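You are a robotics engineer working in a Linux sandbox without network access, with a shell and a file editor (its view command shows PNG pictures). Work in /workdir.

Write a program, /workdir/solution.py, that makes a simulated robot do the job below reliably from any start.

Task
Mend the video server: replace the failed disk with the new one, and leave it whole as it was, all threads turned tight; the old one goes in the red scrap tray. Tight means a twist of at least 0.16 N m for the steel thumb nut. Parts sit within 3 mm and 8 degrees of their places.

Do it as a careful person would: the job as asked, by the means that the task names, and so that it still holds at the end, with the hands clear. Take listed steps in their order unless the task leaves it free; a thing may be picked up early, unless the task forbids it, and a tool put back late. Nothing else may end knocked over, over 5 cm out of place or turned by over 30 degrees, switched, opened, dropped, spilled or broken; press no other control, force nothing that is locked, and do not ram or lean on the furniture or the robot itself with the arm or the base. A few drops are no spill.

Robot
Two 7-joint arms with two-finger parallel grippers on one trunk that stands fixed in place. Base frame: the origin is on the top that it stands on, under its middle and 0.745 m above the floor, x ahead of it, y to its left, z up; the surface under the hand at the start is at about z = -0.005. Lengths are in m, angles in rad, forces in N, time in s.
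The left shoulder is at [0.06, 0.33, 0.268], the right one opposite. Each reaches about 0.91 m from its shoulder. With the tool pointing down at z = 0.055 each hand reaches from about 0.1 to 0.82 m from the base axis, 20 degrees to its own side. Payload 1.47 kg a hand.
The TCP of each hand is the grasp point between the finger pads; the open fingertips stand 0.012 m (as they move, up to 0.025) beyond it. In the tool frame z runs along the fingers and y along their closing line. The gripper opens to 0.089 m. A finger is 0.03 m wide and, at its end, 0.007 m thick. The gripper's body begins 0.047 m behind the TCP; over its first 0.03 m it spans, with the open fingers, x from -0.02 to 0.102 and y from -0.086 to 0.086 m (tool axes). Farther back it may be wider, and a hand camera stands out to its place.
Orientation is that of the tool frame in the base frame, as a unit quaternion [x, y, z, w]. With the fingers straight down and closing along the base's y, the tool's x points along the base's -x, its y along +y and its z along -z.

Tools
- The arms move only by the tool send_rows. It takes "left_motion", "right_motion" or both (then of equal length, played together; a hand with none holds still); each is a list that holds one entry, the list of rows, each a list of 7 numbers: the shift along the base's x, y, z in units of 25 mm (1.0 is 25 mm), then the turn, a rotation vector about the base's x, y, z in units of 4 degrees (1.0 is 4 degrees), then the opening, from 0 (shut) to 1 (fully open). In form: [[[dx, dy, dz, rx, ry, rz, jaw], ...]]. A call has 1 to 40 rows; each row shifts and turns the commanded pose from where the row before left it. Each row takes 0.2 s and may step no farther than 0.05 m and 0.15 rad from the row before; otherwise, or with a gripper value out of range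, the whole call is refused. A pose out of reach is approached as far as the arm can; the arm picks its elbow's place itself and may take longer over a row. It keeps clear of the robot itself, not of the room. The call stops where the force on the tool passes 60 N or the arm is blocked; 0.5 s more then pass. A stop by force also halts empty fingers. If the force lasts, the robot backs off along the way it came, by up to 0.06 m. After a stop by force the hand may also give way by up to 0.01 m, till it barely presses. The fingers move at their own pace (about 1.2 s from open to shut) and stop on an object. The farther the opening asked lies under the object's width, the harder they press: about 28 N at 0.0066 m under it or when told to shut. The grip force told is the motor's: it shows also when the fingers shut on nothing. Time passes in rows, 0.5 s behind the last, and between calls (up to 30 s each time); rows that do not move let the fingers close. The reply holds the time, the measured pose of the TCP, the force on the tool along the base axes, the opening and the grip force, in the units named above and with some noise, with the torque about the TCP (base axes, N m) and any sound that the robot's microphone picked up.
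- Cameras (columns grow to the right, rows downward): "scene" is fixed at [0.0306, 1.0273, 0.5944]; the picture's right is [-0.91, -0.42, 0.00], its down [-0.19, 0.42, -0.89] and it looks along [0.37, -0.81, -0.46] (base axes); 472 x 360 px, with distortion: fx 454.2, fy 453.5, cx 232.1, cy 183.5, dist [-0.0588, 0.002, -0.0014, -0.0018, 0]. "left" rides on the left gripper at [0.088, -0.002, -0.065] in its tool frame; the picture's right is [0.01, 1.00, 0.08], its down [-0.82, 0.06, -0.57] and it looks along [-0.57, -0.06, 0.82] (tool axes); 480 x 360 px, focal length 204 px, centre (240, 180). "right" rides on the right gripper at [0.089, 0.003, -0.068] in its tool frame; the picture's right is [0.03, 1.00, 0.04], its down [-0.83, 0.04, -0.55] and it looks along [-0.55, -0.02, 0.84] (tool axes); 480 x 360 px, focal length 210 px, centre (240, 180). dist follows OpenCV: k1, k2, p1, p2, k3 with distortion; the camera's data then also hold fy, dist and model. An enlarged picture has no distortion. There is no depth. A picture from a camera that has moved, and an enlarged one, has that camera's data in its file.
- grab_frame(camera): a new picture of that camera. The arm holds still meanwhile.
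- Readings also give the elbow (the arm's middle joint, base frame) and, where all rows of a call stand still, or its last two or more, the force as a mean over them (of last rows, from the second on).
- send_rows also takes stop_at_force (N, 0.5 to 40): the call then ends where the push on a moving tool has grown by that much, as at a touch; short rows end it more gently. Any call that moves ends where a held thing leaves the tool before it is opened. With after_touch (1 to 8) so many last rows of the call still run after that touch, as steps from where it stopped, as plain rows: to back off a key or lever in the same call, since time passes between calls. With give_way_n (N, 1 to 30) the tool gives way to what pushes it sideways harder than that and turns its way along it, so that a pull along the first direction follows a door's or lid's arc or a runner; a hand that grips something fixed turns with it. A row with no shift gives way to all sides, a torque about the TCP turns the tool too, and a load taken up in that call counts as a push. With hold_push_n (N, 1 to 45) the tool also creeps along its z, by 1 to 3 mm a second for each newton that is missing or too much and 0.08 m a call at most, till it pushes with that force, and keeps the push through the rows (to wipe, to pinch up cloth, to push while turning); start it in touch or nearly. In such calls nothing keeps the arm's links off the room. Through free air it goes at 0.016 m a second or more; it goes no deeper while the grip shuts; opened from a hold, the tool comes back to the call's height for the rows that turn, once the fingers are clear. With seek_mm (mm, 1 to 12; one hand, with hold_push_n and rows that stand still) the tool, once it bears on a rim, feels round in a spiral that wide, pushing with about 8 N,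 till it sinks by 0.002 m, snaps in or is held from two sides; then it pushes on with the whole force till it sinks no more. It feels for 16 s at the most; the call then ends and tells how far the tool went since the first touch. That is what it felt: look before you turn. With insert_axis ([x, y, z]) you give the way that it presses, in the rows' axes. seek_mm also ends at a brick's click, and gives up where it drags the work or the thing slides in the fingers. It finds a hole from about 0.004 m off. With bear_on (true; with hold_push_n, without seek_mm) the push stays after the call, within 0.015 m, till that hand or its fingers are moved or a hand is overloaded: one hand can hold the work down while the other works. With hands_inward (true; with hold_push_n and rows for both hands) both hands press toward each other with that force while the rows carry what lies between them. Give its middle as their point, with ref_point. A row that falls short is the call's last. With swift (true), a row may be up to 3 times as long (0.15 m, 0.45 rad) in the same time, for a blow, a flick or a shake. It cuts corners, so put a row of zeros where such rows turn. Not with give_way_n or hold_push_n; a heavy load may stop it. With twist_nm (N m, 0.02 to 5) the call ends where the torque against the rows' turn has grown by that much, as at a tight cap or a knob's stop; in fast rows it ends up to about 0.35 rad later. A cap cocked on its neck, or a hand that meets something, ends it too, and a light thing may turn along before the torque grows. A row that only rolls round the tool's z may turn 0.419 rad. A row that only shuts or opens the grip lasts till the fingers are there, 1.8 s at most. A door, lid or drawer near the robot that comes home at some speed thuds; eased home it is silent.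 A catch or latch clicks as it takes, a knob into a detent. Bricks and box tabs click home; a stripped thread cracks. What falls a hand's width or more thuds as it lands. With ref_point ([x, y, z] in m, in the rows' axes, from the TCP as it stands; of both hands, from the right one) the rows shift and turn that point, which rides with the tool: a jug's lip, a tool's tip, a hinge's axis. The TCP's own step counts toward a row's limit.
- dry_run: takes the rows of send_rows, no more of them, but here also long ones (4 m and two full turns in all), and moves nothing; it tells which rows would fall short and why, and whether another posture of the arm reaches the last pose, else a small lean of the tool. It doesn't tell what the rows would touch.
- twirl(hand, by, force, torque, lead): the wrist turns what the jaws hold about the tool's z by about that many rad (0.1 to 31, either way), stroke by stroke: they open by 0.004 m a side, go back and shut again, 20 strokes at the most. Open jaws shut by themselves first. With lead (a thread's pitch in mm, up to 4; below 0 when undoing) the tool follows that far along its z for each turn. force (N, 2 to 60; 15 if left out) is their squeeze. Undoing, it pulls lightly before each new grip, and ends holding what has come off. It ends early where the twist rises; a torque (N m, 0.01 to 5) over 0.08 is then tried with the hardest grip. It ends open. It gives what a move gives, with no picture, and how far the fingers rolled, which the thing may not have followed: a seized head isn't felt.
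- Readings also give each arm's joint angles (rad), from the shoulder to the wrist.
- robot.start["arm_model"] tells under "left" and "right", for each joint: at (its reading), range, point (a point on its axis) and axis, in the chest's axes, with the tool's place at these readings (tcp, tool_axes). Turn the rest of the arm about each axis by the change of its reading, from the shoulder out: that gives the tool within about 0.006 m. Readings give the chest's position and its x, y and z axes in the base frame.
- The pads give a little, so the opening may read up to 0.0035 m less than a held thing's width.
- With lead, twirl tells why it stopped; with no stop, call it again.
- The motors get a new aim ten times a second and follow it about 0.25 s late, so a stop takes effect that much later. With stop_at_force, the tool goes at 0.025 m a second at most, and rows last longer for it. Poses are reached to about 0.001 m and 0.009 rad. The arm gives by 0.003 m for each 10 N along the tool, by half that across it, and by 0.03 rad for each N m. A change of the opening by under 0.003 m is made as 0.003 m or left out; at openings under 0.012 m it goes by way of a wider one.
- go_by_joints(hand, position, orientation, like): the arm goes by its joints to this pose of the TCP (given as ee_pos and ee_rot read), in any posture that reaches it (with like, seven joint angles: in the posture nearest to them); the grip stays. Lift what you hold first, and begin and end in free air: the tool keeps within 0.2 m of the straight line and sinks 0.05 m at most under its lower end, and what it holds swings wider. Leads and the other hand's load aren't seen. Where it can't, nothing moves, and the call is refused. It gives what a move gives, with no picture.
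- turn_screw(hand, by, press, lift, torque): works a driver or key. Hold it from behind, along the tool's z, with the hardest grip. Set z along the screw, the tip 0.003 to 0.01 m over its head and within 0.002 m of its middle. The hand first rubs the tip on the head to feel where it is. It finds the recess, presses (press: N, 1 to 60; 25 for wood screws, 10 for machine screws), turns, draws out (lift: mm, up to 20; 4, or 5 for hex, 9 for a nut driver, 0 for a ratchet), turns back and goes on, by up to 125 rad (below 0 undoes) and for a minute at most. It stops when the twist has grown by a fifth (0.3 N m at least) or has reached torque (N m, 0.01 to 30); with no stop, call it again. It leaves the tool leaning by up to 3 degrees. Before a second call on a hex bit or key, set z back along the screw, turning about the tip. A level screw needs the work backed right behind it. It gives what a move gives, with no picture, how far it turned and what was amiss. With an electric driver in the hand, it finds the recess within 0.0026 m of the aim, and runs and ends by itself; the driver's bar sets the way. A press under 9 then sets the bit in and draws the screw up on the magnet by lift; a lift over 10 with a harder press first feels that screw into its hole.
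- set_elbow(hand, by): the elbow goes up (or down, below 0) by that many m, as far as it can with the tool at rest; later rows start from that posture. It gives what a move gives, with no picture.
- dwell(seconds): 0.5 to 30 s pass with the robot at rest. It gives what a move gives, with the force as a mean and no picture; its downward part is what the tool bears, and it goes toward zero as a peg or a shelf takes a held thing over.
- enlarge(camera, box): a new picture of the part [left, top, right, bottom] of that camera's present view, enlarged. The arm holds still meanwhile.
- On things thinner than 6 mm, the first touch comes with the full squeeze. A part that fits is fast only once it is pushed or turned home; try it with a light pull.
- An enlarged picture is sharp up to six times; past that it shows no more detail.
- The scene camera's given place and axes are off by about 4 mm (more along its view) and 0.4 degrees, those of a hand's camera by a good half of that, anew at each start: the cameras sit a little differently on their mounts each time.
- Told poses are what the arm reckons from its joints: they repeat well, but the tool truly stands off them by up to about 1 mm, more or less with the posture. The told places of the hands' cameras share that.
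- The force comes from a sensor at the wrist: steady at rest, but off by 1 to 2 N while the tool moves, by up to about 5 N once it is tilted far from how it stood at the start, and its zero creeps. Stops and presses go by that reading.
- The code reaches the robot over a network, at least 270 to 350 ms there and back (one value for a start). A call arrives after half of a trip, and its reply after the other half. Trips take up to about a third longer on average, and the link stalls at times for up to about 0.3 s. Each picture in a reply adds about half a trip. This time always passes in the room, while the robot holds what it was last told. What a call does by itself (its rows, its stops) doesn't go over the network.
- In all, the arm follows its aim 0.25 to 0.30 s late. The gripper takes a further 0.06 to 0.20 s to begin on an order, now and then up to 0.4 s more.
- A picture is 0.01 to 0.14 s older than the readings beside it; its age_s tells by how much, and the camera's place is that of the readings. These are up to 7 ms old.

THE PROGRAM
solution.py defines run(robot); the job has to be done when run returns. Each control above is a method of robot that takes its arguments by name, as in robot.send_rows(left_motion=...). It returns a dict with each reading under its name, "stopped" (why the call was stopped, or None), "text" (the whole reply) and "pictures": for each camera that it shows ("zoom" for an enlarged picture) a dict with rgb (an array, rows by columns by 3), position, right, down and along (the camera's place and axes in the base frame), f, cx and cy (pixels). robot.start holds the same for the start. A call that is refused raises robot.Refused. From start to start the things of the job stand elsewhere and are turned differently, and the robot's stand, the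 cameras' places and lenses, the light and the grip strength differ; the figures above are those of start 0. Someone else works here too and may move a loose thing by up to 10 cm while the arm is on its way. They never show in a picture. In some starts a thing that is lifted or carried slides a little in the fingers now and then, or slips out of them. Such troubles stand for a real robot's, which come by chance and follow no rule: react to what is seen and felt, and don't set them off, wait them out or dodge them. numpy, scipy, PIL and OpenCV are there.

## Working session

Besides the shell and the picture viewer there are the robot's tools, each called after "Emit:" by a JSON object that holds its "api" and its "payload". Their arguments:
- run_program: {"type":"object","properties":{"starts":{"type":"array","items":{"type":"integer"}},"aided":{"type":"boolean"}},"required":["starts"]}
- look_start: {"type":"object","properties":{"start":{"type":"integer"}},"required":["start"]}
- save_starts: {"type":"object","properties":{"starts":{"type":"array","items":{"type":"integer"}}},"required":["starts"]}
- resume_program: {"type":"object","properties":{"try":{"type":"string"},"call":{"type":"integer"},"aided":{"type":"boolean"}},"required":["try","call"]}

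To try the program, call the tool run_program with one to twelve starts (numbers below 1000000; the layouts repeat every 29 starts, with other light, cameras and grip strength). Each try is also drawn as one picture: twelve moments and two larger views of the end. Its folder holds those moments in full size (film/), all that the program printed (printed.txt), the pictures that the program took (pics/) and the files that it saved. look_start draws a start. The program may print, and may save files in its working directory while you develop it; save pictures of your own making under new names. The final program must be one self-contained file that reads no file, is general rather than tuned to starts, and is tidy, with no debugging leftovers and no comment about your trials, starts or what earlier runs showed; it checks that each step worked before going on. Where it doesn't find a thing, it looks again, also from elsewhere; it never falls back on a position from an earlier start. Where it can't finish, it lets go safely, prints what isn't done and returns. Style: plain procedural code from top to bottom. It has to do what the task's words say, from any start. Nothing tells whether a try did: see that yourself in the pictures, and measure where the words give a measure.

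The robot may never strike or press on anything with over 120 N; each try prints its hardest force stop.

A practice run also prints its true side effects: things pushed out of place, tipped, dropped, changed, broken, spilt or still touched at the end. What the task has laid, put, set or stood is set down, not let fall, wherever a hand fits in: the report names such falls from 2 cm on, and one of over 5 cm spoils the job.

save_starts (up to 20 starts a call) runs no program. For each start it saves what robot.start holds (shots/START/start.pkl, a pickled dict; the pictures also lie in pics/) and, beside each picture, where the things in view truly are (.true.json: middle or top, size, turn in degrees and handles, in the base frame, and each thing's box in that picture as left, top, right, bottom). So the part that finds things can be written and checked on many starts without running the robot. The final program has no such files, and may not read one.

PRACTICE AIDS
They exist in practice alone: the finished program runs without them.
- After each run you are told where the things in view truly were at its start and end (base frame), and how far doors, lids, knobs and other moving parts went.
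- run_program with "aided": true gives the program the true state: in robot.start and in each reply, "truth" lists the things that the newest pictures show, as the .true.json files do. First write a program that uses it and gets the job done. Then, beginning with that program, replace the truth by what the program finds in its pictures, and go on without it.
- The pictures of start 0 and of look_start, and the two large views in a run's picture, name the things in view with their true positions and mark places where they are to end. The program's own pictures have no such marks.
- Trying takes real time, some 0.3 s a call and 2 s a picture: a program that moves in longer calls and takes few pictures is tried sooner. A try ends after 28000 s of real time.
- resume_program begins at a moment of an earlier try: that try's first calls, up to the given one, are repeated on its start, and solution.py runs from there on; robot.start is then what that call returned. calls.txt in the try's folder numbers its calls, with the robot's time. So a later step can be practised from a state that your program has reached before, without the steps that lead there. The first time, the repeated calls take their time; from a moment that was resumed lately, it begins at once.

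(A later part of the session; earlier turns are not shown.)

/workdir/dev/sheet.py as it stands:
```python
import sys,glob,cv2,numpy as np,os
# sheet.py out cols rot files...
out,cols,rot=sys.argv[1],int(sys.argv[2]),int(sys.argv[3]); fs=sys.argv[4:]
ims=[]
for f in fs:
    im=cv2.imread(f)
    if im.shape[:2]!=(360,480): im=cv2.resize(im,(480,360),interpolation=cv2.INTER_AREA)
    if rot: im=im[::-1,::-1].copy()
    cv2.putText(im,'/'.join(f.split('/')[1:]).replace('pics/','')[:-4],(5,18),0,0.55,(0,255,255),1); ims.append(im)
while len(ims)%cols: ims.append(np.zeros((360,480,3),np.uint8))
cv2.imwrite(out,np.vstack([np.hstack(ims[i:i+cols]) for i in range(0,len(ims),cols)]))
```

```bash
cd /workdir; d=$(ls -d runs/* | tail -1); cut -c1-260 $d/printed.txt | sed 's/left joints allow a turn about the tool.s z of//'; python3 dev/sheet.py dev/s.png 4 1 $(ls $d/pics/*.png | grep -v /000_)
```

```text
right go [ 0.3  -0.33  0.3 ] -> [0.2997, -0.3296, 0.3003] F [-0.2, 0.1, 0.2] T [-0.02, -0.04, 0.0] w 0.0889 0.1 t 232.5 None []
left go [0.23 0.3  0.26] -> [0.2298, 0.3001, 0.2589] F [0.6, -0.3, -0.3] T [0.04, 0.1, 0.01] w 0.0231 27.3 t 234.3 None []
left go [0.23  0.3   0.045] -> [0.2303, 0.3007, 0.2119] F [0.1, 0.0, -0.3] T [0.0, 0.03, 0.01] w 0.0231 27.6 t 236.0 None []
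left go [0.23 0.3  0.02] -> [0.2303, 0.3007, 0.2123] F [0.2, -0.3, -0.2] T [0.05, 0.04, 0.01] w 0.0231 27.7 t 239.5 None []
left go [0.23 0.3  0.02] -> [0.2303, 0.3007, 0.2122] F [0.4, -0.1, 0.1] T [0.02, 0.07, 0.01] w 0.0444 0.1 t 241.2 None []
left go [0.23 0.3  0.26] -> [0.2299, 0.3004, 0.4519] F [0.2, -0.1, 0.2] T [0.01, 0.03, 0.01] w 0.0444 0.2 t 243.4 None []
left go [0.382 0.007 0.26 ] -> [0.3021, 0.1603, 0.4523] F [0.5, -0.4, -0.3] T [0.06, 0.09, 0.01] w 0.0444 0.0 t 245.3 stopped in row 6 (left hand): the arm was blocked; the commanded pose is now the measured one []
   245.3 [0.3021, 0.1603, 0.4523] [0.038, 0.999, 0.003, 0.0] F [0.5, -0.4, -0.3] T [0.06, 0.09, 0.01] 0.0444 0.0 [-0.993, -0.983, 0.648, 1.791, 0.627, 2.124, 2.836] stopped in row 6 (left hand): the arm was blocked; the commanded pose is now the measured one [
left go [0.382 0.007 0.222] -> [0.382, 0.0068, 0.222] F [0.2, -0.1, 0.0] T [0.02, 0.05, 0.01] w 0.0444 0.1 t 248.6 None []
   248.6 [0.382, 0.0068, 0.222] [0.038, 0.999, 0.002, -0.001] F [0.2, -0.1, 0.0] T [0.02, 0.05, 0.01] 0.0444 0.1 [-1.557, -1.95, 0.684, 1.963, 1.677, 2.51, 2.922] None [": [5.934, 0.0]", 'the left wrist leant on so
left go [0.382 0.007 0.222] -> [0.3819, 0.0069, 0.2225] F [0.3, -0.9, 0.2] T [0.2, 0.07, 0.08] w 0.0235 26.9 t 250.7 None []
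   250.7 [0.3819, 0.0069, 0.2225] [0.037, 0.999, 0.001, 0.0] F [0.3, -0.9, 0.2] T [0.2, 0.07, 0.08] 0.0235 26.9 [-1.555, -1.95, 0.684, 1.965, 1.677, 2.51, 2.923] None [": [5.934, 0.0]", 'stops so far: 1']
   251.8 [0.3819, 0.0069, 0.2225] [-0.03, 1.0, 0.001, -0.001] F [-2.5, -0.9, 0.3] T [-0.05, 0.01, -0.01] 0.0235 26.8 [-1.574, -1.962, 0.665, 1.965, 1.695, 2.531, 3.06] None ['left hand out of reach, approached as far as the arm can: row 1 (row 1: joint 7 at it
   253.2 [0.382, 0.0069, 0.2225] [-0.03, 1.0, 0.001, -0.002] F [-3.3, -1.3, -3.9] T [-0.01, 0.04, 0.0] 0.0235 27.3 [-1.557, -1.946, 0.686, 1.963, 1.676, 2.512, 3.056] None [": [6.109, 0.0]", 'stops so far: 1']
   257.3 [0.3822, 0.0076, 0.2221] [-0.665, 0.747, 0.001, -0.001] F [0.4, -0.4, 0.0] T [0.07, 0.08, 0.01] 0.0337 0.1 [-1.573, -1.962, 0.667, 1.967, 1.693, 2.529, -1.831] None [": [1.222, -0.524]", 'stops so far: 1']
left go [0.382 0.007 0.222] -> [0.3818, 0.0077, 0.2228] F [-0.6, 0.0, 0.2] T [0.03, -0.05, 0.0] w 0.024 27.9 t 259.2 None []
   259.2 [0.3818, 0.0077, 0.2228] [-0.667, 0.745, 0.001, -0.001] F [-0.6, 0.0, 0.2] T [0.03, -0.05, 0.0] 0.024 27.9 [-1.574, -1.958, 0.667, 1.963, 1.689, 2.531, -1.829] None [": [1.222, -0.524]", 'stops so far: 1']
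   262.5 [0.3823, 0.0071, 0.2239] [-0.031, 1.0, 0.001, 0.003] F [2.1, -4.2, 0.3] T [0.07, 0.09, -0.01] 0.024 27.3 [-1.571, -1.958, 0.665, 1.965, 1.689, 2.524, 3.061] None [": [6.109, 0.0]", 'stops so far: 1']
   263.9 [0.3823, 0.0071, 0.2239] [-0.03, 1.0, 0.002, 0.002] F [0.1, -1.1, -3.0] T [0.06, 0.1, 0.02] 0.024 27.4 [-1.552, -1.944, 0.686, 1.963, 1.67, 2.503, 3.056] None [": [6.109, 0.0]", 'stops so far: 1']
   267.8 [0.3818, 0.0073, 0.2238] [-0.665, 0.747, 0.001, 0.0] F [0.2, 0.1, 0.1] T [0.0, 0.05, 0.01] 0.0341 0.1 [-1.567, -1.951, 0.672, 1.962, 1.682, 2.522, -1.833] None [": [1.222, -0.349]", 'stops so far: 1']
left go [0.382 0.007 0.222] -> [0.382, 0.0074, 0.2237] F [0.1, 0.0, 0.1] T [0.01, 0.02, 0.0] w 0.0235 27.2 t 269.9 None []
   269.9 [0.382, 0.0074, 0.2237] [-0.666, 0.746, 0.001, 0.0] F [0.1, 0.0, 0.1] T [0.01, 0.02, 0.0] 0.0235 27.2 [-1.567, -1.951, 0.672, 1.962, 1.682, 2.522, -1.829] None [": [1.222, -0.349]", 'stops so far: 1']
   273.2 [0.3821, 0.0073, 0.2245] [-0.033, 0.999, 0.001, 0.001] F [-0.6, -1.1, 0.5] T [0.09, 0.02, -0.01] 0.0235 27.0 [-1.552, -1.939, 0.688, 1.962, 1.667, 2.503, 3.061] None [": [6.109, 0.0]", 'stops so far: 1']
   274.6 [0.3821, 0.0073, 0.2245] [-0.032, 0.999, 0.0, 0.0] F [0.0, -0.2, -5.5] T [-0.05, 0.06, 0.01] 0.0235 27.5 [-1.55, -1.937, 0.689, 1.962, 1.667, 2.501, 3.058] None [": [6.109, 0.0]", 'stops so far: 1']
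   278.5 [0.3827, 0.0074, 0.2249] [-0.663, 0.748, 0.001, -0.001] F [0.4, -0.5, 0.0] T [0.06, 0.08, 0.01] 0.0337 0.2 [-1.552, -1.934, 0.691, 1.957, 1.665, 2.503, -1.84] None [": [1.222, -0.349]", 'stops so far: 1']
left go [0.382 0.007 0.222] -> [0.382, 0.0078, 0.2247] F [-0.1, -0.3, -0.3] T [0.04, 0.05, 0.01] w 0.0235 26.9 t 280.7 None []
   280.7 [0.382, 0.0078, 0.2247] [-0.665, 0.747, 0.001, -0.001] F [-0.1, -0.3, -0.3] T [0.04, 0.05, 0.01] 0.0235 26.9 [-1.552, -1.934, 0.691, 1.958, 1.663, 2.505, -1.838] None [": [1.222, -0.349]", 'stops so far: 1
   283.9 [0.3823, 0.007, 0.2256] [-0.031, 1.0, 0.002, 0.002] F [-0.1, -0.9, 0.1] T [0.05, 0.04, 0.02] 0.0235 27.2 [-1.55, -1.936, 0.688, 1.958, 1.662, 2.499, 3.054] None [": [6.109, 0.0]", 'stops so far: 1']
   285.4 [0.3823, 0.007, 0.2256] [-0.031, 1.0, 0.002, 0.002] F [-0.1, -0.6, -3.4] T [0.02, 0.03, 0.02] 0.0235 26.9 [-1.55, -1.936, 0.688, 1.958, 1.662, 2.499, 3.054] None [": [6.109, 0.0]", 'stops so far: 1']
   289.5 [0.3823, 0.0075, 0.2259] [-0.666, 0.746, 0.001, -0.001] F [-0.1, -0.3, -0.1] T [0.05, 0.0, 0.0] 0.0337 0.2 [-1.552, -1.93, 0.691, 1.957, 1.662, 2.501, -1.834] None [": [1.222, -0.175]", 'stops so far: 1']
left go [0.382 0.007 0.222] -> [0.382, 0.0077, 0.2257] F [-0.1, 0.1, 0.2] T [-0.02, 0.03, 0.01] w 0.024 27.2 t 291.7 None []
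   291.7 [0.382, 0.0077, 0.2257] [-0.666, 0.746, 0.001, -0.001] F [-0.1, 0.1, 0.2] T [-0.02, 0.03, 0.01] 0.024 27.2 [-1.552, -1.93, 0.691, 1.958, 1.66, 2.503, -1.836] None [": [1.222, -0.175]", 'stops so far: 1']
   294.9 [0.3825, 0.0072, 0.2266] [-0.032, 0.999, 0.002, 0.002] F [2.3, -3.5, 0.0] T [0.02, 0.09, 0.0] 0.024 27.5 [-1.552, -1.934, 0.686, 1.957, 1.662, 2.501, 3.056] None [": [6.109, 0.0]", 'stops so far: 1']
   296.4 [0.3825, 0.0071, 0.2266] [-0.031, 1.0, 0.002, 0.002] F [0.1, -0.8, -2.4] T [0.02, 0.06, 0.02] 0.024 27.5 [-1.552, -1.932, 0.686, 1.957, 1.66, 2.499, 3.053] None [": [6.109, 0.0]", 'stops so far: 1']
   300.2 [0.3825, 0.0076, 0.2269] [-0.664, 0.748, 0.002, 0.0] F [0.2, -0.1, 0.3] T [0.02, 0.05, 0.0] 0.0341 0.1 [-1.555, -1.93, 0.686, 1.953, 1.66, 2.505, -1.84] None [": [1.222, 0.0]", 'stops so far: 1']
left go [0.382 0.007 0.222] -> [0.3821, 0.0076, 0.2269] F [-0.2, -0.3, 0.1] T [0.03, 0.02, -0.01] w 0.0235 26.9 t 303.2 None []
   303.2 [0.3821, 0.0076, 0.2269] [-0.665, 0.747, 0.002, -0.001] F [-0.2, -0.3, 0.1] T [0.03, 0.02, -0.01] 0.0235 26.9 [-1.555, -1.93, 0.686, 1.953, 1.66, 2.506, -1.838] None [": [1.222, -0.175]", 'stops so far: 1'
   306.4 [0.3823, 0.0072, 0.2277] [-0.031, 1.0, 0.002, 0.003] F [2.1, -3.1, -2.3] T [-0.01, 0.04, -0.01] 0.0235 27.0 [-1.555, -1.934, 0.681, 1.955, 1.662, 2.505, 3.054] None [": [6.109, 0.0]", 'stops so far: 1']
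   307.9 [0.3823, 0.0072, 0.2277] [-0.031, 1.0, 0.003, 0.002] F [2.5, -4.0, -4.5] T [0.02, 0.05, -0.01] 0.0235 26.9 [-1.555, -1.934, 0.681, 1.953, 1.66, 2.505, 3.054] None [": [6.109, 0.0]", 'stops so far: 1']
   312.5 [0.3823, 0.0074, 0.2283] [-0.667, 0.745, 0.001, -0.001] F [0.0, 0.1, 0.3] T [-0.02, 0.02, 0.01] 0.0337 0.1 [-1.56, -1.93, 0.679, 1.953, 1.663, 2.512, -1.834] None [": [1.222, -0.698]", 'stops so far: 1']
left go [0.382 0.007 0.222] -> [0.3821, 0.0074, 0.2284] F [0.2, 0.4, 0.3] T [-0.05, 0.07, 0.01] w 0.0235 27.6 t 314.5 None []
   314.5 [0.3821, 0.0074, 0.2284] [-0.667, 0.745, 0.001, -0.001] F [0.2, 0.4, 0.3] T [-0.05, 0.07, 0.01] 0.0235 27.6 [-1.56, -1.93, 0.679, 1.953, 1.663, 2.513, -1.833] None [": [1.222, -0.698]", 'stops so far: 1']
   317.7 [0.382, 0.0071, 0.2294] [-0.033, 0.999, -0.001, 0.002] F [2.4, -3.3, 0.3] T [-0.02, 0.12, -0.01] 0.0235 27.0 [-1.553, -1.927, 0.682, 1.955, 1.66, 2.503, 3.056] None [": [6.109, 0.0]", 'stops so far: 1']
   319.1 [0.3821, 0.0071, 0.2294] [-0.031, 1.0, 0.0, 0.001] F [0.1, -0.6, -5.6] T [0.03, 0.05, 0.02] 0.0235 27.2 [-1.553, -1.925, 0.684, 1.953, 1.658, 2.503, 3.053] None [": [6.109, 0.0]", 'stops so far: 1']
   323.2 [0.3822, 0.0073, 0.23] [-0.665, 0.747, 0.001, -0.001] F [0.7, -0.3, -0.2] T [0.05, 0.12, 0.0] 0.0337 0.2 [-1.557, -1.922, 0.682, 1.95, 1.655, 2.505, -1.84] None [": [1.222, -0.698]", 'stops so far: 1']
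left go [0.382 0.007 0.222] -> [0.3821, 0.0077, 0.2296] F [-0.2, 0.0, -0.1] T [0.0, 0.04, 0.01] w 0.024 27.1 t 325.6 None []
   325.6 [0.3821, 0.0077, 0.2296] [-0.665, 0.747, 0.001, -0.001] F [-0.2, 0.0, -0.1] T [0.0, 0.04, 0.01] 0.024 27.1 [-1.557, -1.92, 0.684, 1.948, 1.653, 2.506, -1.84] None [": [1.222, -0.698]", 'stops so far: 1']
   328.8 [0.3825, 0.0071, 0.2304] [-0.032, 0.999, 0.001, 0.003] F [2.0, -3.3, -0.1] T [0.05, 0.1, 0.0] 0.024 27.8 [-1.555, -1.923, 0.681, 1.95, 1.655, 2.503, 3.053] None [": [6.109, 0.0]", 'stops so far: 1']
   330.3 [0.3825, 0.0071, 0.2304] [-0.032, 0.999, 0.001, 0.003] F [1.9, -3.8, -3.7] T [0.01, 0.0, 0.0] 0.024 26.9 [-1.555, -1.923, 0.681, 1.95, 1.653, 2.501, 3.054] None [": [6.109, 0.0]", 'stops so far: 1']
   334.1 [0.382, 0.0073, 0.2309] [-0.664, 0.748, 0.001, -0.001] F [0.2, 0.3, 0.0] T [-0.04, 0.05, 0.01] 0.0341 0.0 [-1.55, -1.913, 0.691, 1.946, 1.648, 2.496, -1.843] None [": [1.222, -0.524]", 'stops so far: 1']
left go [0.382 0.007 0.222] -> [0.3817, 0.0078, 0.2309] F [0.2, 0.0, 0.5] T [-0.02, 0.06, -0.01] w 0.0231 27.2 t 336.3 None []
   336.3 [0.3817, 0.0078, 0.2309] [-0.666, 0.746, 0.001, -0.001] F [0.2, 0.0, 0.5] T [-0.02, 0.06, -0.01] 0.0231 27.2 [-1.548, -1.913, 0.691, 1.948, 1.644, 2.498, -1.84] None [": [1.222, -0.524]", 'stops so far: 1'
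   339.6 [0.3822, 0.0073, 0.2323] [-0.033, 0.999, 0.001, 0.003] F [0.7, -0.1, -0.2] T [0.01, 0.13, 0.01] 0.0231 27.0 [-1.557, -1.92, 0.677, 1.946, 1.651, 2.503, 3.056] None [": [6.109, 0.0]", 'stops so far: 1']
   341.0 [0.3822, 0.0078, 0.2329] [-0.032, 0.999, 0.001, 0.003] F [0.3, 0.0, -0.3] T [-0.02, 0.07, 0.01] 0.0231 27.4 [-1.539, -1.902, 0.696, 1.944, 1.632, 2.484, 3.049] None [": [6.109, 0.0]", 'stops so far: 1']
left go [0.3822 0.0078 0.2529] -> [0.3825, 0.008, 0.2538] F [0.6, -0.3, -0.4] T [0.05, 0.1, 0.0] w 0.0231 26.9 t 343.1 None []
[{'name': 'steel thumb nut', 'centre': [0.382, 0.008, 0.229], 'size': [0.024, 0.024, 0.016], 'yaw': 16.0, 'tilt': 0, 'foot_top_z': [0.221, 0.237]}]
left go [0.382 0.007 0.27 ] -> [0.3821, 0.0078, 0.2699] F [0.6, -0.1, -0.3] T [0.02, 0.1, 0.0] w 0.0231 27.4 t 344.6 None []
left go [0.23 0.37 0.26] -> [0.2289, 0.3701, 0.2605] F [0.0, -0.3, -0.1] T [0.04, 0.02, 0.01] w 0.0231 27.2 t 347.5 None []
left go [0.23  0.37  0.045] -> [0.2298, 0.3702, 0.2484] F [0.3, 0.0, -0.1] T [0.0, 0.06, 0.01] w 0.0231 27.9 t 348.5 None []
left go [0.23 0.37 0.02] -> [0.23, 0.3702, 0.2429] F [0.3, -0.2, 0.0] T [0.03, 0.06, 0.01] w 0.0231 27.6 t 352.3 None []
left go [0.23 0.37 0.02] -> [0.23, 0.3702, 0.2428] F [0.1, -0.2, 0.1] T [0.02, 0.03, 0.0] w 0.0444 0.1 t 353.7 None []
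left go [0.23 0.37 0.27] -> [0.2293, 0.3705, 0.4933] F [0.2, 0.0, 0.1] T [-0.01, 0.05, 0.0] w 0.0444 0.1 t 356.1 None []
left go [0.355 0.097 0.27 ] -> [0.2871, 0.2426, 0.4926] F [0.3, -0.1, 0.1] T [0.01, 0.06, 0.01] w 0.0444 0.1 t 359.1 stopped in row 9 (left hand): the arm was blocked; the commanded pose is now the measured one []
left go [0.355 0.097 0.222] -> [0.2978, 0.2165, 0.4443] F [-0.1, 0.1, 0.3] T [-0.02, 0.0, 0.01] w 0.0444 0.1 t 361.0 stopped in row 3 (left hand): the arm was blocked; the commanded pose is now the measured one []
left go [0.2978 0.2165 0.4443] -> [0.2978, 0.2164, 0.4439] F [0.2, -0.2, 0.4] T [0.02, 0.03, 0.01] w 0.0 22.8 t 362.9 None []
   362.9 [0.2978, 0.2164, 0.4439] [-0.421, 0.907, 0.001, 0.004] F [0.2, -0.2, 0.4] T [0.02, 0.03, 0.01] 0.0 22.8 [-1.916, -1.424, 0.33, 1.768, 0.782, 2.66, 2.866] None [": [6.283, 0.0]", 'the left wrist leant on so
left go [0.355 0.097 0.25 ] -> [0.3242, 0.1636, 0.3558] F [0.0, 0.1, 0.4] T [-0.02, 0.02, 0.01] w 0.0 22.4 t 370.8 None []
   370.8 [0.3242, 0.1636, 0.3558] [-0.421, 0.907, 0.001, 0.005] F [0.0, 0.1, 0.4] T [-0.02, 0.02, 0.01] 0.0 22.4 [-1.866, -1.717, 0.367, 1.97, 1.012, 2.702, 3.058] None ["left hand out of reach, approached as far as the arm can: row 1 (row 1: the arm would mee
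left go [0.38 0.4  0.25] -> [0.3486, 0.4669, 0.356] F [0.1, -0.1, -0.3] T [0.02, 0.02, 0.0] w 0.0 22.6 t 373.9 None []
left go [0.38 0.4  0.05] -> [0.3504, 0.4667, 0.3227] F [0.2, 0.1, 0.3] T [-0.02, 0.05, 0.01] w 0.0 22.8 t 375.1 stopped in row 3 (left hand): the arm was blocked (upper arm on something outside); the commanded pose is now the measured one []
left go [0.38 0.4  0.02] -> [0.3485, 0.4674, 0.3182] F [0.2, 0.4, 0.1] T [-0.06, 0.05, 0.01] w 0.0 22.8 t 377.1 stopped in row 6 (left hand): the arm was blocked (upper arm on something outside); the commanded pose is now the measured one []
left go [0.3485 0.4674 0.3182] -> [0.3494, 0.4674, 0.3181] F [0.1, 0.1, 0.5] T [-0.02, 0.03, 0.0] w 0.044 0.0 t 379.0 None []
left go [0.38 0.4  0.15] -> [0.3486, 0.4674, 0.3176] F [0.3, 0.2, 0.2] T [-0.04, 0.05, 0.0] w 0.044 0.1 t 380.1 stopped in row 2 (left hand): the arm was blocked (upper arm on something outside); the commanded pose is now the measured one []
right go [0.36 0.1  0.29] -> [0.3477, 0.0116, 0.2919] F [-0.3, 0.0, 0.3] T [0.0, -0.06, -0.01] w 0.0889 0.0 t 383.4 None []
[]
```

View /workdir/dev/s.png

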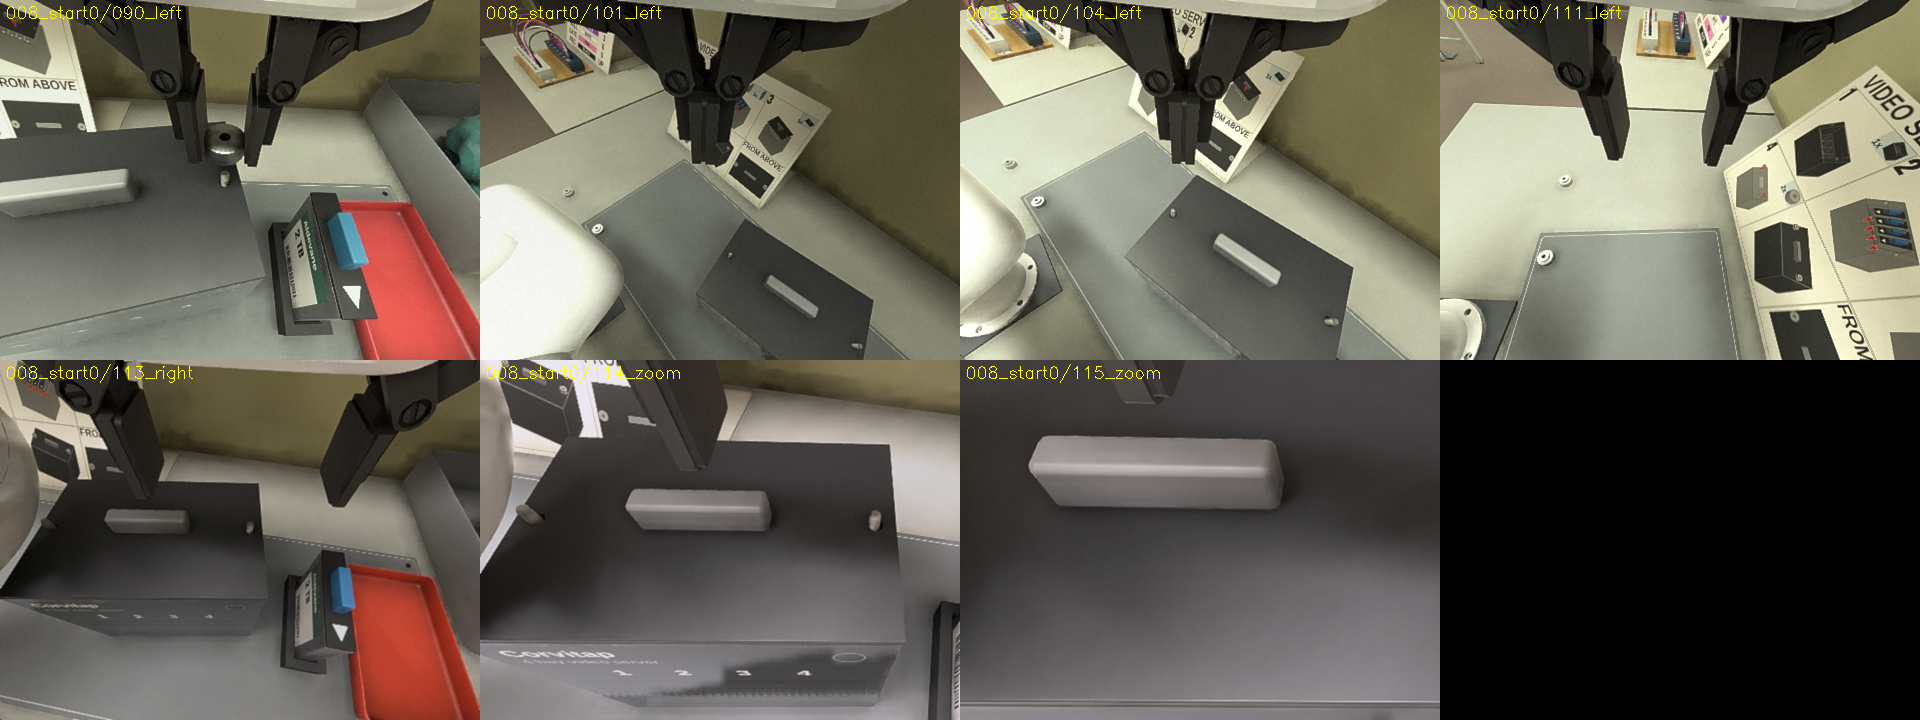

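```bash
cd /workdir && grep -o "left hand out of reach[^]]*" runs/008_start0/printed.txt | head -3; cat > dev/base.py <<'E'
import numpy as np, cv2, pickle
from scipy.spatial.transform import Rotation as Rot
DOWN=Rot.from_quat([0,1,0,0])
def ori(yaw=0,pitch=0):
    return Rot.from_euler('z',yaw,degrees=True)*Rot.from_euler('y',pitch,degrees=True)*DOWN
S={}
SH={'left':np.array([0.06,0.33]),'right':np.array([0.06,-0.33])}
def init(robot):
    S['r']=robot; S['last']=robot.start
    if 'left_ee_pos' not in robot.start: S['last']=robot.dwell(seconds=0.5)
    for h in('left','right'):
        r=S['last']; S[h]=dict(j=min(1,r[h+'_grip_width']/0.089) if r[h+'_grip_force']<5 else 0); sync(h,r)
def az(h,p): return np.degrees(np.arctan2(p[1]-SH[h][1],p[0]-SH[h][0]))
def yaw_of(R):
    x=R.apply([-1,0,0]); return np.degrees(np.arctan2(x[1],x[0]))
def show(h,r,tag=''):
    S['last']=r
    ex=[l for l in r['text'].split('\n') if not l.startswith(('chest','right_','left_','time','stops so')) and 'joints allow' not in l]
    print(f"{r['time_s']:.0f}",h[0],tag,np.round(np.array(r[h+'_ee_pos'])*1000,1).tolist(),round(yaw_of(Rot.from_quat(r[h+'_ee_rot'])),1),'F',r[h+'_wrist_force'],'T',r[h+'_ft_torque'],'w',r[h+'_grip_width'],r[h+'_grip_force'],'q',[round(r[h+'_joint angles'][i],2) for i in(0,2,6)],'|'.join(e[:110] for e in ex))
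def go(h,p=None,yaw=None,w=None,step=0.04,astep=8,hold=0,**kw):
    s=S[h]
    p=s['p'] if p is None else np.array(p,float); j=s['j'] if w is None else min(1,w/0.089)
    y0=yaw_of(s['R']); y1=y0 if yaw is None else yaw
    a0,a1=az(h,s['p']),az(h,p)
    dy=(a1+(y1-a1)%360)-(a0+(y0-a0)%360) if yaw is not None else 0
    fix=(ori(y0)*s['R'].inv()).as_rotvec()
    d=p-s['p']
    n=int(max(1,np.ceil(np.linalg.norm(d)/step),np.ceil(abs(dy)/astep)))
    rows=np.array([list(d/n/0.025)+[0,0,dy/n/4,j]]*n+[[0]*6+[j]]*hold); rows[0,3:6]+=np.degrees(fix)/4
    rows=rows.tolist()
    while rows:
        r=S['r'].send_rows(**{h+'_motion':[rows[:40]]},**kw); rows=rows[40:]
        if r['stopped']: break
    s.update(p=p,R=ori(y1),j=j)
    show(h,r)
    if r['stopped'] or 'hold_push_n' in kw or 'give_way_n' in kw: sync(h,r)
    if 'out of reach' in r['text'] or 'blocked' in r['text']: raise RuntimeError('short')
    return r
def byj(h,p,yaw):
    a=np.radians(az(h,p)); sg=1 if h=='right' else -1
    q7=-sg*((np.radians(yaw)-a)%(2*np.pi)-np.pi)
    r=S['r'].go_by_joints(hand=h,position=list(map(float,p)),orientation=ori(yaw).as_quat().tolist(),like=[sg*a,-0.4,0,2.2,0,1.4,float(q7)])
    S[h].update(p=np.array(p,float),R=ori(yaw)); show(h,r,'byj'); return r
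def sync(h,r):
    S[h].update(p=np.array(r[h+'_ee_pos']),R=Rot.from_quat(r[h+'_ee_rot']))
def proj(c,P):
    d=np.array(P)-c['position']; z=d@c['along']
    return np.array([c['cx']+c['f']*(d@c['right'])/z,c['cy']+c['f']*(d@c['down'])/z])
def zoom(h,c,P,w):
    u,v=proj(c,P)
    u=np.clip(u,w/2,480-w/2); v=np.clip(v,w*3/8,360-w*3/8)
    return S['r'].enlarge(camera=h,box=[int(u-w/2),int(v-w*3/8),int(u+w/2),int(v+w*3/8)])
def grab(h,*names):
    r=S['r'].grab_frame(camera=h)
    for t in r.get('truth',[]):
        if any(n in t['name'] for n in names): print('   T',t)
    return r['pictures'][h]
def truth(r,name):
    return [t for t in r['truth'] if t['name']==name]
def tw(h,**k):
    r=S['r'].twirl(hand=h,**k); sync(h,r); S[h]['j']=r[h+'_grip_width']/0.089
    show(h,r,'TWIRL'); return r
def rows(h,rr,tag='',**kw):
    r=S['r'].send_rows(**{h+'_motion':[[[0,0,dz/0.025,0,0,a/4,w/0.089] for dz,a,w in rr]]},**kw)
    S[h]['p']=S[h]['p']+[0,0,sum(x[0] for x in rr)]; S[h]['R']=Rot.from_euler('z',sum(x[1] for x in rr),degrees=True)*S[h]['R']; S[h]['j']=rr[-1][2]/0.089
    if r['stopped'] or 'hold_push_n' in kw or 'give_way_n' in kw: sync(h,r)
    show(h,r,tag); return r
E
cat dev/base.py > solution.py; cat >> solution.py <<'E'
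def park(p,yaw,z0):
    go('left',p+[0.26],yaw)
    go('left',p+[z0])
    go('left',p+[0.02],step=0.002,stop_at_force=3)
    go('left',w=0.045)
    go('left',p+[0.26])
def run(robot):
    init(robot)
    go('right',[0.3,-0.33,0.3],-60)
    byj('left',[0.327,0.187,0.28],120)
    park([0.46,0.30],120,0.045)
    p=[0.382,0.007]; a=az('left',p)
    go('left',p+[0.26],a+55)
    go('left',p+[0.222])
    n=11; A=250
    for k in range(12):
        r=rows('left',([(-0.0015,0,0),(0,0,0.034)]+[(0,-A/n,0.034)]*n if k else [])+[(0,0,0)]+[(0.001*A/360/n,A/n,0)]*n+[(0.0015,0,0),(0,0,0)])
        if k>5 and r['left_wrist_force'][2]>-1.0: break
    go('left',S['left']['p']+[0,0,0.02],step=0.004,stop_at_force=5)
    grab('left','nut')
    go('left',p+[0.26])
    park([0.46,0.37],120,0.045)
    go('left',[0.358,0.087,0.26],107)
    go('left',[0.358,0.087,0.221])
    go('left',w=0)
    grab('left')
    go('left',[0.358,0.087,0.25],step=0.004,hold=2)
    grab('left','lid')
    park([0.33,0.39],100,0.05)
    go('left',[0.33,0.45,0.26])
    go('right',[0.36,0.1,0.29],17)
    c=grab('right','')
    zoom('right',c,[0.355,0.097,0.18],280)
    zoom('right',c,[0.355,0.097,0.17],160)
E
```

```text
left hand out of reach, approached as far as the arm can: row 1 (row 1: joint 7 at its end (1 is at the shoulder); short by 0.0 m and 0.279 rad)', "left joints allow a turn about the tool's z of: [6.109, 0.0
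left hand out of reach, approached as far as the arm can: row 1 (row 1: the arm would meet the robot's body; short by 0.004 m and 0.0 rad)", "left joints allow a turn about the tool's z of: [6.283, 0.0
```

Emit:
{"api": "resume_program", "payload": {"try": "007_start0", "call": 25, "aided": true}}

```text
start 0: the program crashed; ended at 237 s after 1 calls; force stops 0; side effects: nvr nut0 is still touched; picture: runs/009_start0/film.png
truly, at the start (base frame, m): server lid middle [0.355, 0.097, 0.202], turned -73.0 degrees; new disk middle [0.359, -0.093, 0.089], turned -85.0 degrees; steel thumb nut middle [0.328, 0.187, 0.201], turned -73.0 degrees; steel thumb nut middle [0.382, 0.007, 0.201], turned -73.0 degrees; red scrap tray top [0.373, -0.237, 0.009], turned 96.0 degrees; video server middle [0.355, 0.097, 0.104], turned -73.0 degrees; grey kitting board middle [0.34, 0.096, 0.02], turned -84.0 degrees
truly, at the end (base frame, m): server lid middle [0.355, 0.097, 0.202], turned -73.0 degrees; new disk middle [0.359, -0.093, 0.089], turned -85.0 degrees; steel thumb nut middle [0.327, 0.187, 0.242], turned 96.0 degrees; steel thumb nut middle [0.382, 0.007, 0.201], turned -73.0 degrees; video server middle [0.355, 0.097, 0.104], turned -73.0 degrees; grey kitting board middle [0.34, 0.096, 0.02], turned -84.0 degrees; red scrap tray middle [0.373, -0.237, 0.021], turned 96.0 degrees; teal t-shirt middle [0.583, -0.488, 0.04], its own corners (two of the hem, then the upper outer ends) [[0.594, -0.617, 0.001], [0.559, -0.479, 0.0], [0.718, -0.575, 0.0], [0.529, -0.57, 0.0]], the middle of its top edge [0.601, -0.353, 0.004], 13% lying open; server leaflet middle [0.603, 0.474, 0.127], turned -84.0 degrees
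237 r  [299.4, -329.8, 329.2] 128.7 F [-0.2, 0.1, 0.1] T [-0.02, -0.04, -0.01] w 0.0889 0.1 q [3.06, -0.02, -2.46] right hand out of reach, approached as far as the arm can: row 17 (row 17: the arm would meet the robot's body
Traceback (most recent call last):
  File "solution.py", line 76, in run
    go('right',[0.3,-0.33,0.3],-60)
    ~~^^^^^^^^^^^^^^^^^^^^^^^^^^^^^
  File "solution.py", line 37, in go
    if 'out of reach' in r['text'] or 'blocked' in r['text']: raise RuntimeError('short')
                                                              ^^^^^^^^^^^^^^^^^^^^^^^^^^^
RuntimeError: short
```

```bash
cd /workdir; d=$(ls -d runs/* | tail -1); cut -c1-230 $d/printed.txt | head -38; python3 dev/sheet.py dev/s.png 3 1 $(ls $d/pics/*.png | grep -v /000_)
```

```text
237 r  [299.4, -329.8, 329.2] 128.7 F [-0.2, 0.1, 0.1] T [-0.02, -0.04, -0.01] w 0.0889 0.1 q [3.06, -0.02, -2.46] right hand out of reach, approached as far as the arm can: row 17 (row 17: the arm would meet the robot's body
Traceback (most recent call last):
  File "solution.py", line 76, in run
    go('right',[0.3,-0.33,0.3],-60)
    ~~^^^^^^^^^^^^^^^^^^^^^^^^^^^^^
  File "solution.py", line 37, in go
    if 'out of reach' in r['text'] or 'blocked' in r['text']: raise RuntimeError('short')
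                                                              ^^^^^^^^^^^^^^^^^^^^^^^^^^^
RuntimeError: shortls: cannot access 'runs/009_start0/pics/*.png': No such file or directory
Traceback (most recent call last):
  File "/workdir/dev/sheet.py", line 11, in <module>
    cv2.imwrite(out,np.vstack([np.hstack(ims[i:i+cols]) for i in range(0,len(ims),cols)]))
                    ~~~~~~~~~^^^^^^^^^^^^^^^^^^^^^^^^^^^^^^^^^^^^^^^^^^^^^^^^^^^^^^^^^^^^
ValueError: need at least one array to concatenate
```

View /workdir/dev/s.png

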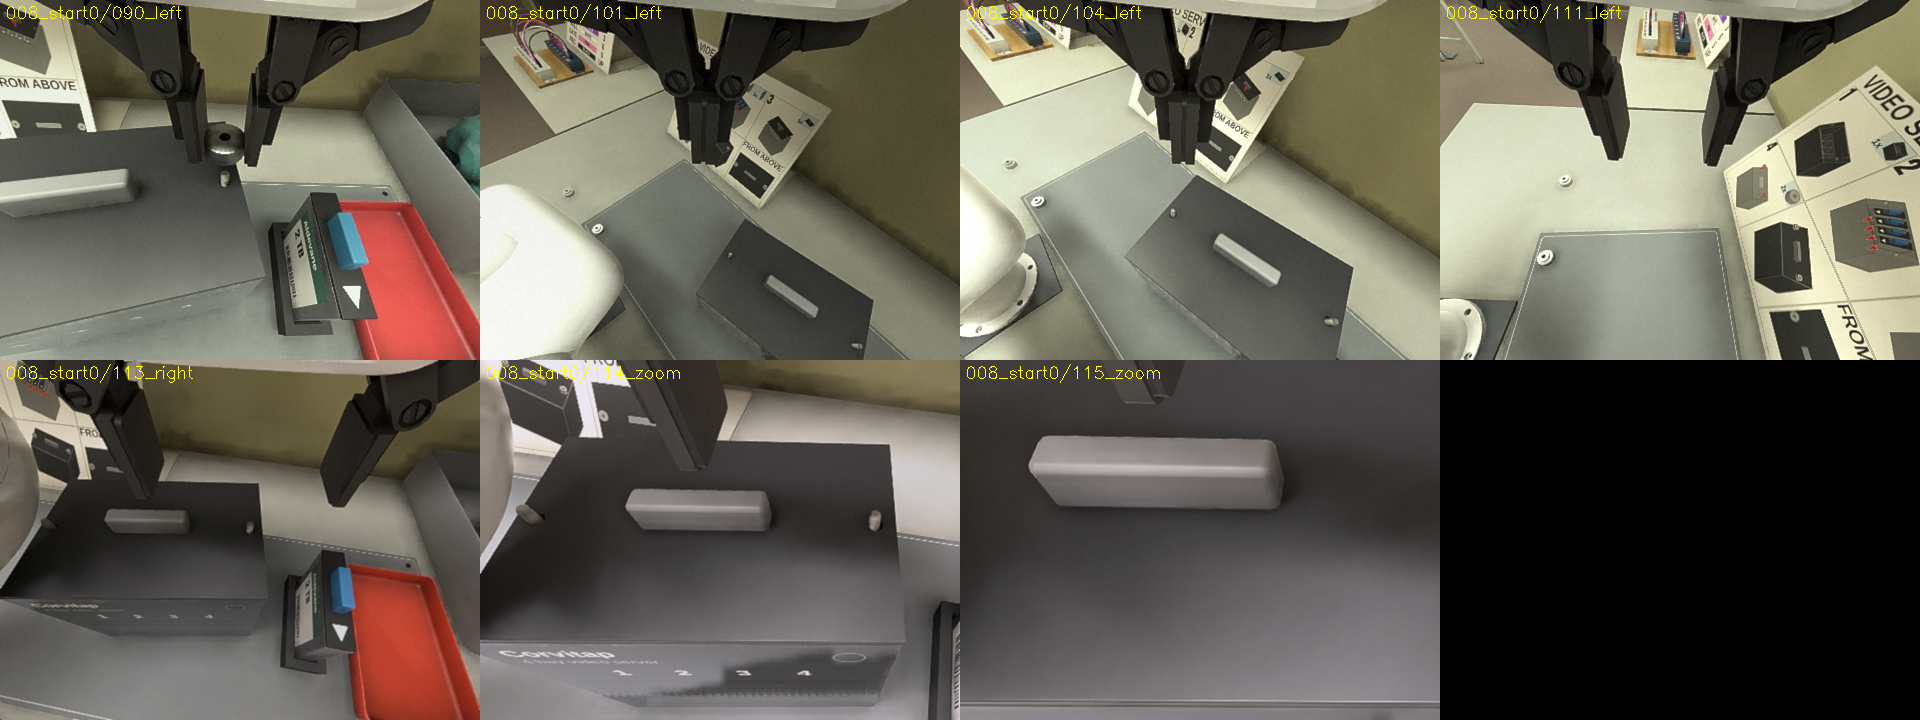

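```bash
cd /workdir && for f in dev/base.py solution.py; do python3 - $f <<'E'
import sys
f=sys.argv[1]; s=open(f).read()
s=s.replace("    dy=(a1+(y1-a1)%360)-(a0+(y0-a0)%360) if yaw is not None else 0\n",
"    rel=180+(1 if h=='left' else -1)*np.degrees(S['last'][h+'_joint angles'][6]); rel+=(y0-a0-rel+180)%360-180\n    dy=(a1+(y1-a1)%360)-(a0+rel) if yaw is not None else 0\n")
open(f,'w').write(s)
E
done
```

```text
(no output)
```

Emit:
{"api": "resume_program", "payload": {"try": "007_start0", "call": 25, "aided": true}}

```text
start 0: the program ran to its end; ended at 363 s after 42 calls; force stops 0; side effects: none; picture: runs/010_start0/film.png
truly, at the start (base frame, m): server lid middle [0.355, 0.097, 0.202], turned -73.0 degrees; new disk middle [0.359, -0.093, 0.089], turned -85.0 degrees; steel thumb nut middle [0.328, 0.187, 0.201], turned -73.0 degrees; steel thumb nut middle [0.382, 0.007, 0.201], turned -73.0 degrees; red scrap tray top [0.373, -0.237, 0.009], turned 96.0 degrees; video server middle [0.355, 0.097, 0.104], turned -73.0 degrees; grey kitting board middle [0.34, 0.096, 0.02], turned -84.0 degrees
truly, at the end (base frame, m): server lid middle [0.328, 0.401, 0.017], turned -80.0 degrees; server disk middle [0.339, 0.149, 0.101], turned -73.0 degrees; server disk middle [0.35, 0.115, 0.101], turned -73.0 degrees; new disk middle [0.359, -0.093, 0.089], turned -85.0 degrees; server disk middle [0.37, 0.046, 0.101], turned -73.0 degrees; steel thumb nut middle [0.46, 0.301, 0.013], turned -135.0 degrees; steel thumb nut middle [0.406, 0.287, 0.013], turned -142.0 degrees; failed disk middle [0.36, 0.08, 0.101], turned -73.0 degrees; red scrap tray top [0.373, -0.237, 0.008], turned 96.0 degrees; video server middle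 [0.355, 0.097, 0.104], turned -73.0 degrees; grey kitting board middle [0.34, 0.096, 0.02], turned -84.0 degrees; server leaflet middle [0.603, 0.474, 0.127], turned -84.0 degrees; red scrap tray middle [0.373, -0.237, 0.021], turned 96.0 degrees
_top_z': [0.219, 0.243]}
347 l  [329.8, 389.0, 260.6] 100.0 F [0.4, -0.4, -2.0] T [0.03, 0.07, 0.01] w 0.0141 28.0 q [0.38, -0.45, -1.28] 
350 l  [329.7, 389.6, 50.4] 100.0 F [0.3, -0.1, -2.4] T [-0.02, 0.05, 0.01] w 0.0141 27.7 q [0.41, -0.74, -1.29] 
353 l  [329.7, 389.6, 36.4] 100.0 F [0.2, 0.2, -2.1] T [-0.06, 0.04, 0.01] w 0.0141 27.4 q [0.44, -0.77, -1.31] stopped in row 9 (left hand): the force on the tool changed by as much as was asked; the commanded pose now li
354 l  [329.8, 389.7, 36.4] 100.0 F [0.4, 0.0, 0.1] T [0.0, 0.07, 0.01] w 0.0444 0.1 q [0.44, -0.77, -1.31] 
356 l  [329.9, 389.5, 259.6] 100.0 F [0.2, 0.4, 0.0] T [-0.06, 0.06, 0.0] w 0.0444 0.0 q [0.37, -0.44, -1.28] 
358 l  [330.3, 450.5, 260.2] 100.0 F [0.3, 0.1, 0.3] T [-0.02, 0.05, 0.01] w 0.0444 0.0 q [0.34, -0.58, -1.41] 
362 r  [361.6, 99.5, 290.7] 16.7 F [-0.3, 0.1, 0.1] T [-0.02, -0.06, 0.0] w 0.0889 0.1 q [0.91, 0.05, -2.47] 
   T {'name': 'server lid', 'centre': [0.328, 0.401, 0.017], 'size': [0.212, 0.135, 0.024], 'yaw': -80.0, 'tilt': 0, 'foot_top_z': [0.005, 0.029]}
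   T {'name': 'server disk', 'centre': [0.339, 0.149, 0.101], 'size': [0.026, 0.104, 0.169], 'yaw': -73.0, 'tilt': 0, 'foot_top_z': [0.017, 0.186]}
   T {'name': 'server disk', 'centre': [0.35, 0.115, 0.101], 'size': [0.026, 0.104, 0.169], 'yaw': -73.0, 'tilt': 0, 'foot_top_z': [0.017, 0.186]}
   T {'name': 'new disk', 'centre': [0.359, -0.093, 0.089], 'size': [0.026, 0.104, 0.169], 'yaw': -85.0, 'tilt': 0, 'foot_top_z': [0.005, 0.174]}
   T {'name': 'server disk', 'centre': [0.37, 0.046, 0.101], 'size': [0.026, 0.104, 0.169], 'yaw': -73.0, 'tilt': 0, 'foot_top_z': [0.017, 0.186]}
   T {'name': 'failed disk', 'centre': [0.36, 0.08, 0.101], 'size': [0.026, 0.104, 0.169], 'yaw': -73.0, 'tilt': 0, 'foot_top_z': [0.017, 0.186]}
   T {'name': 'red scrap tray', 'top': [0.373, -0.237, 0.008], 'size': [0.136, 0.206], 'yaw': 96.0}
   T {'name': 'video server', 'centre': [0.355, 0.097, 0.104], 'size': [0.212, 0.135, 0.199], 'yaw': -73.0, 'tilt': 0, 'foot_top_z': [0.005, 0.204]}
   T {'name': 'grey kitting board', 'centre': [0.34, 0.096, 0.02], 'size': [0.84, 0.33, 0.05], 'yaw': -84.0, 'tilt': 0, 'foot_top_z': [-0.005, 0.045]}
   T {'name': 'server leaflet', 'centre': [0.603, 0.474, 0.127], 'size': [0.42, 0.193, 0.265], 'yaw': -84.0, 'tilt': 0, 'foot_top_z': [-0.005, 0.26]}
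   T {'name': 'red scrap tray', 'centre': [0.373, -0.237, 0.021], 'size': [0.145, 0.216, 0.033], 'yaw': 96.0, 'tilt': 0, 'foot_top_z': [0.005, 0.038]}
```

```bash
cd /workdir; d=$(ls -d runs/* | tail -1); cut -c1-230 $d/printed.txt | head -38; python3 dev/sheet.py dev/s.png 3 1 $(ls $d/pics/*.png | grep -v /000_)
```

```text
234 r  [300.3, -329.7, 300.1] -60.3 F [-0.2, 0.2, 0.7] T [-0.04, -0.01, -0.02] w 0.0889 0.1 q [0.39, -0.25, -1.85] 
238 l byj [326.9, 186.2, 279.8] 119.9 F [0.2, -0.1, -0.1] T [0.03, 0.05, 0.01] w 0.0231 28.4 q [0.7, -0.16, -0.46] 
240 l  [460.8, 300.3, 259.8] 120.0 F [0.0, -0.2, -0.3] T [0.04, 0.0, 0.0] w 0.0231 27.6 q [0.59, -0.47, -0.86] 
242 l  [460.5, 299.8, 45.4] 120.0 F [-0.2, -0.2, -0.5] T [0.03, -0.02, 0.01] w 0.0231 27.7 q [0.57, -0.48, -1.07] 
245 l  [460.3, 300.0, 36.1] 120.0 F [0.1, -0.2, 0.1] T [0.01, 0.03, 0.01] w 0.0231 27.7 q [0.62, -0.53, -1.11] stopped in row 8 (left hand): the force on the tool changed by as much as was asked; the commanded pose now li
246 l  [459.8, 299.6, 36.2] 120.0 F [0.3, 0.1, -0.2] T [0.0, 0.06, 0.01] w 0.0455 0.1 q [0.62, -0.53, -1.11] 
248 l  [459.3, 299.8, 260.1] 120.0 F [0.4, -0.4, 0.2] T [0.06, 0.08, 0.0] w 0.0455 0.1 q [0.61, -0.48, -0.85] 
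252 l  [381.6, 7.1, 260.0] 10.1 F [0.3, -0.3, 0.0] T [0.04, 0.06, 0.01] w 0.0455 0.1 q [1.1, -0.3, -2.16] 
253 l  [381.7, 7.5, 221.9] 10.2 F [-0.1, -0.1, 0.2] T [0.0, -0.01, 0.01] w 0.0455 0.1 q [1.09, -0.3, -2.17] 
257 l  [381.8, 7.3, 222.7] -100.1 F [1.8, -1.3, -5.1] T [0.03, 0.01, 0.02] w 0.0235 27.9 q [0.89, -0.1, 2.19] 
265 l  [381.8, 7.1, 223.8] -100.0 F [0.9, -1.3, -5.2] T [-0.03, -0.04, 0.02] w 0.0231 27.8 q [0.72, 0.07, 2.18] 
272 l  [382.0, 7.5, 225.0] -100.0 F [1.3, -1.2, -4.8] T [0.0, 0.05, 0.02] w 0.024 27.6 q [0.59, 0.19, 2.18] 
280 l  [381.7, 7.5, 225.9] -100.0 F [0.7, -0.7, -5.2] T [-0.02, -0.01, 0.02] w 0.0235 28.0 q [0.51, 0.27, 2.18] 
287 l  [381.7, 7.5, 226.4] -100.0 F [0.7, -0.6, -2.9] T [0.01, 0.05, 0.02] w 0.0231 27.6 q [0.46, 0.33, 2.17] 
295 l  [381.8, 7.5, 228.1] -100.0 F [1.0, -0.5, -3.3] T [-0.05, 0.03, 0.02] w 0.024 27.8 q [0.42, 0.36, 2.17] 
303 l  [381.9, 7.4, 229.3] -100.0 F [1.2, -0.6, -5.2] T [-0.05, 0.05, 0.02] w 0.0235 28.0 q [0.39, 0.39, 2.17] 
310 l  [381.9, 7.5, 230.0] -100.0 F [0.9, -0.5, -2.6] T [-0.03, 0.03, 0.02] w 0.0231 27.7 q [0.38, 0.4, 2.17] 
318 l  [381.6, 7.5, 233.1] -100.2 F [0.4, -0.3, -0.6] T [0.02, 0.06, 0.01] w 0.024 28.0 q [0.36, 0.41, 2.16] 
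320 l  [381.6, 7.6, 253.9] -100.2 F [0.0, 0.2, -0.3] T [-0.04, 0.03, 0.0] w 0.024 27.9 q [0.36, 0.41, 2.16] 
   T {'name': 'steel thumb nut', 'centre': [0.382, 0.008, 0.229], 'size': [0.024, 0.024, 0.016], 'yaw': 17.0, 'tilt': 0, 'foot_top_z': [0.221, 0.237]}
321 l  [381.3, 7.4, 263.8] -100.2 F [0.3, -0.2, -0.6] T [0.02, 0.06, 0.0] w 0.024 28.1 q [0.36, 0.41, 2.15] 
325 l  [443.9, 300.0, 263.9] 147.6 F [0.9, 0.0, 0.3] T [0.0, 0.15, 0.01] w 0.0 22.8 q [0.38, -0.27, -0.41] heard: thud|stopped in row 15 (left hand): the held thing left the tool; the commanded pose is now the measured one
327 l  [459.4, 370.3, 44.6] 147.6 F [-0.3, 0.0, 0.1] T [0.0, -0.01, 0.01] w 0.0 23.0 q [0.29, -0.38, -0.75] 
330 l  [460.3, 370.6, 29.1] 147.6 F [0.5, -0.1, 0.4] T [0.03, 0.11, 0.02] w 0.0 23.0 q [0.28, -0.36, -0.78] stopped in row 10 (left hand): the force on the tool changed by as much as was asked; the commanded pose now l
331 l  [460.0, 369.9, 28.4] 147.6 F [0.2, 0.1, 0.1] T [-0.02, 0.04, 0.0] w 0.0451 0.1 q [0.28, -0.37, -0.77] 
334 l  [459.8, 369.8, 259.6] 147.6 F [0.3, -0.1, -0.4] T [0.0, 0.07, 0.01] w 0.0451 0.1 q [0.29, -0.35, -0.58] 
337 l  [358.5, 86.9, 259.9] 106.8 F [0.3, 0.2, 0.2] T [-0.03, 0.05, 0.01] w 0.0451 0.1 q [0.63, 0.05, -0.6] 
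338 l  [357.6, 85.9, 220.9] 106.8 F [0.1, -0.3, -0.1] T [0.05, 0.04, 0.01] w 0.0451 0.0 q [0.63, 0.05, -0.6] 
340 l  [357.8, 85.7, 221.2] 106.8 F [0.1, -0.1, 0.6] T [0.04, 0.07, -0.04] w 0.0141 27.5 q [0.63, 0.05, -0.6] 
344 l  [357.8, 86.9, 250.0] 106.8 F [0.1, 0.1, -2.1] T [-0.05, 0.01, 0.01] w 0.0141 27.9 q [0.63, 0.05, -0.6] 
   T {'name': 'server lid', 'centre': [0.354, 0.098, 0.231], 'size': [0.212, 0.135, 0.024], 'yaw': -73.0, 'tilt': 0, 'foot_top_z': [0.219, 0.243]}
347 l  [329.8, 389.0, 260.6] 100.0 F [0.4, -0.4, -2.0] T [0.03, 0.07, 0.01] w 0.0141 28.0 q [0.38, -0.45, -1.28] 
350 l  [329.7, 389.6, 50.4] 100.0 F [0.3, -0.1, -2.4] T [-0.02, 0.05, 0.01] w 0.0141 27.7 q [0.41, -0.74, -1.29] 
353 l  [329.7, 389.6, 36.4] 100.0 F [0.2, 0.2, -2.1] T [-0.06, 0.04, 0.01] w 0.0141 27.4 q [0.44, -0.77, -1.31] stopped in row 9 (left hand): the force on the tool changed by as much as was asked; the commanded pose now li
354 l  [329.8, 389.7, 36.4] 100.0 F [0.4, 0.0, 0.1] T [0.0, 0.07, 0.01] w 0.0444 0.1 q [0.44, -0.77, -1.31] 
356 l  [329.9, 389.5, 259.6] 100.0 F [0.2, 0.4, 0.0] T [-0.06, 0.06, 0.0] w 0.0444 0.0 q [0.37, -0.44, -1.28] 
358 l  [330.3, 450.5, 260.2] 100.0 F [0.3, 0.1, 0.3] T [-0.02, 0.05, 0.01] w 0.0444 0.0 q [0.34, -0.58, -1.41] 
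362 r  [361.6, 99.5, 290.7] 16.7 F [-0.3, 0.1, 0.1] T [-0.02, -0.06, 0.0] w 0.0889 0.1 q [0.91, 0.05, -2.47] 
```

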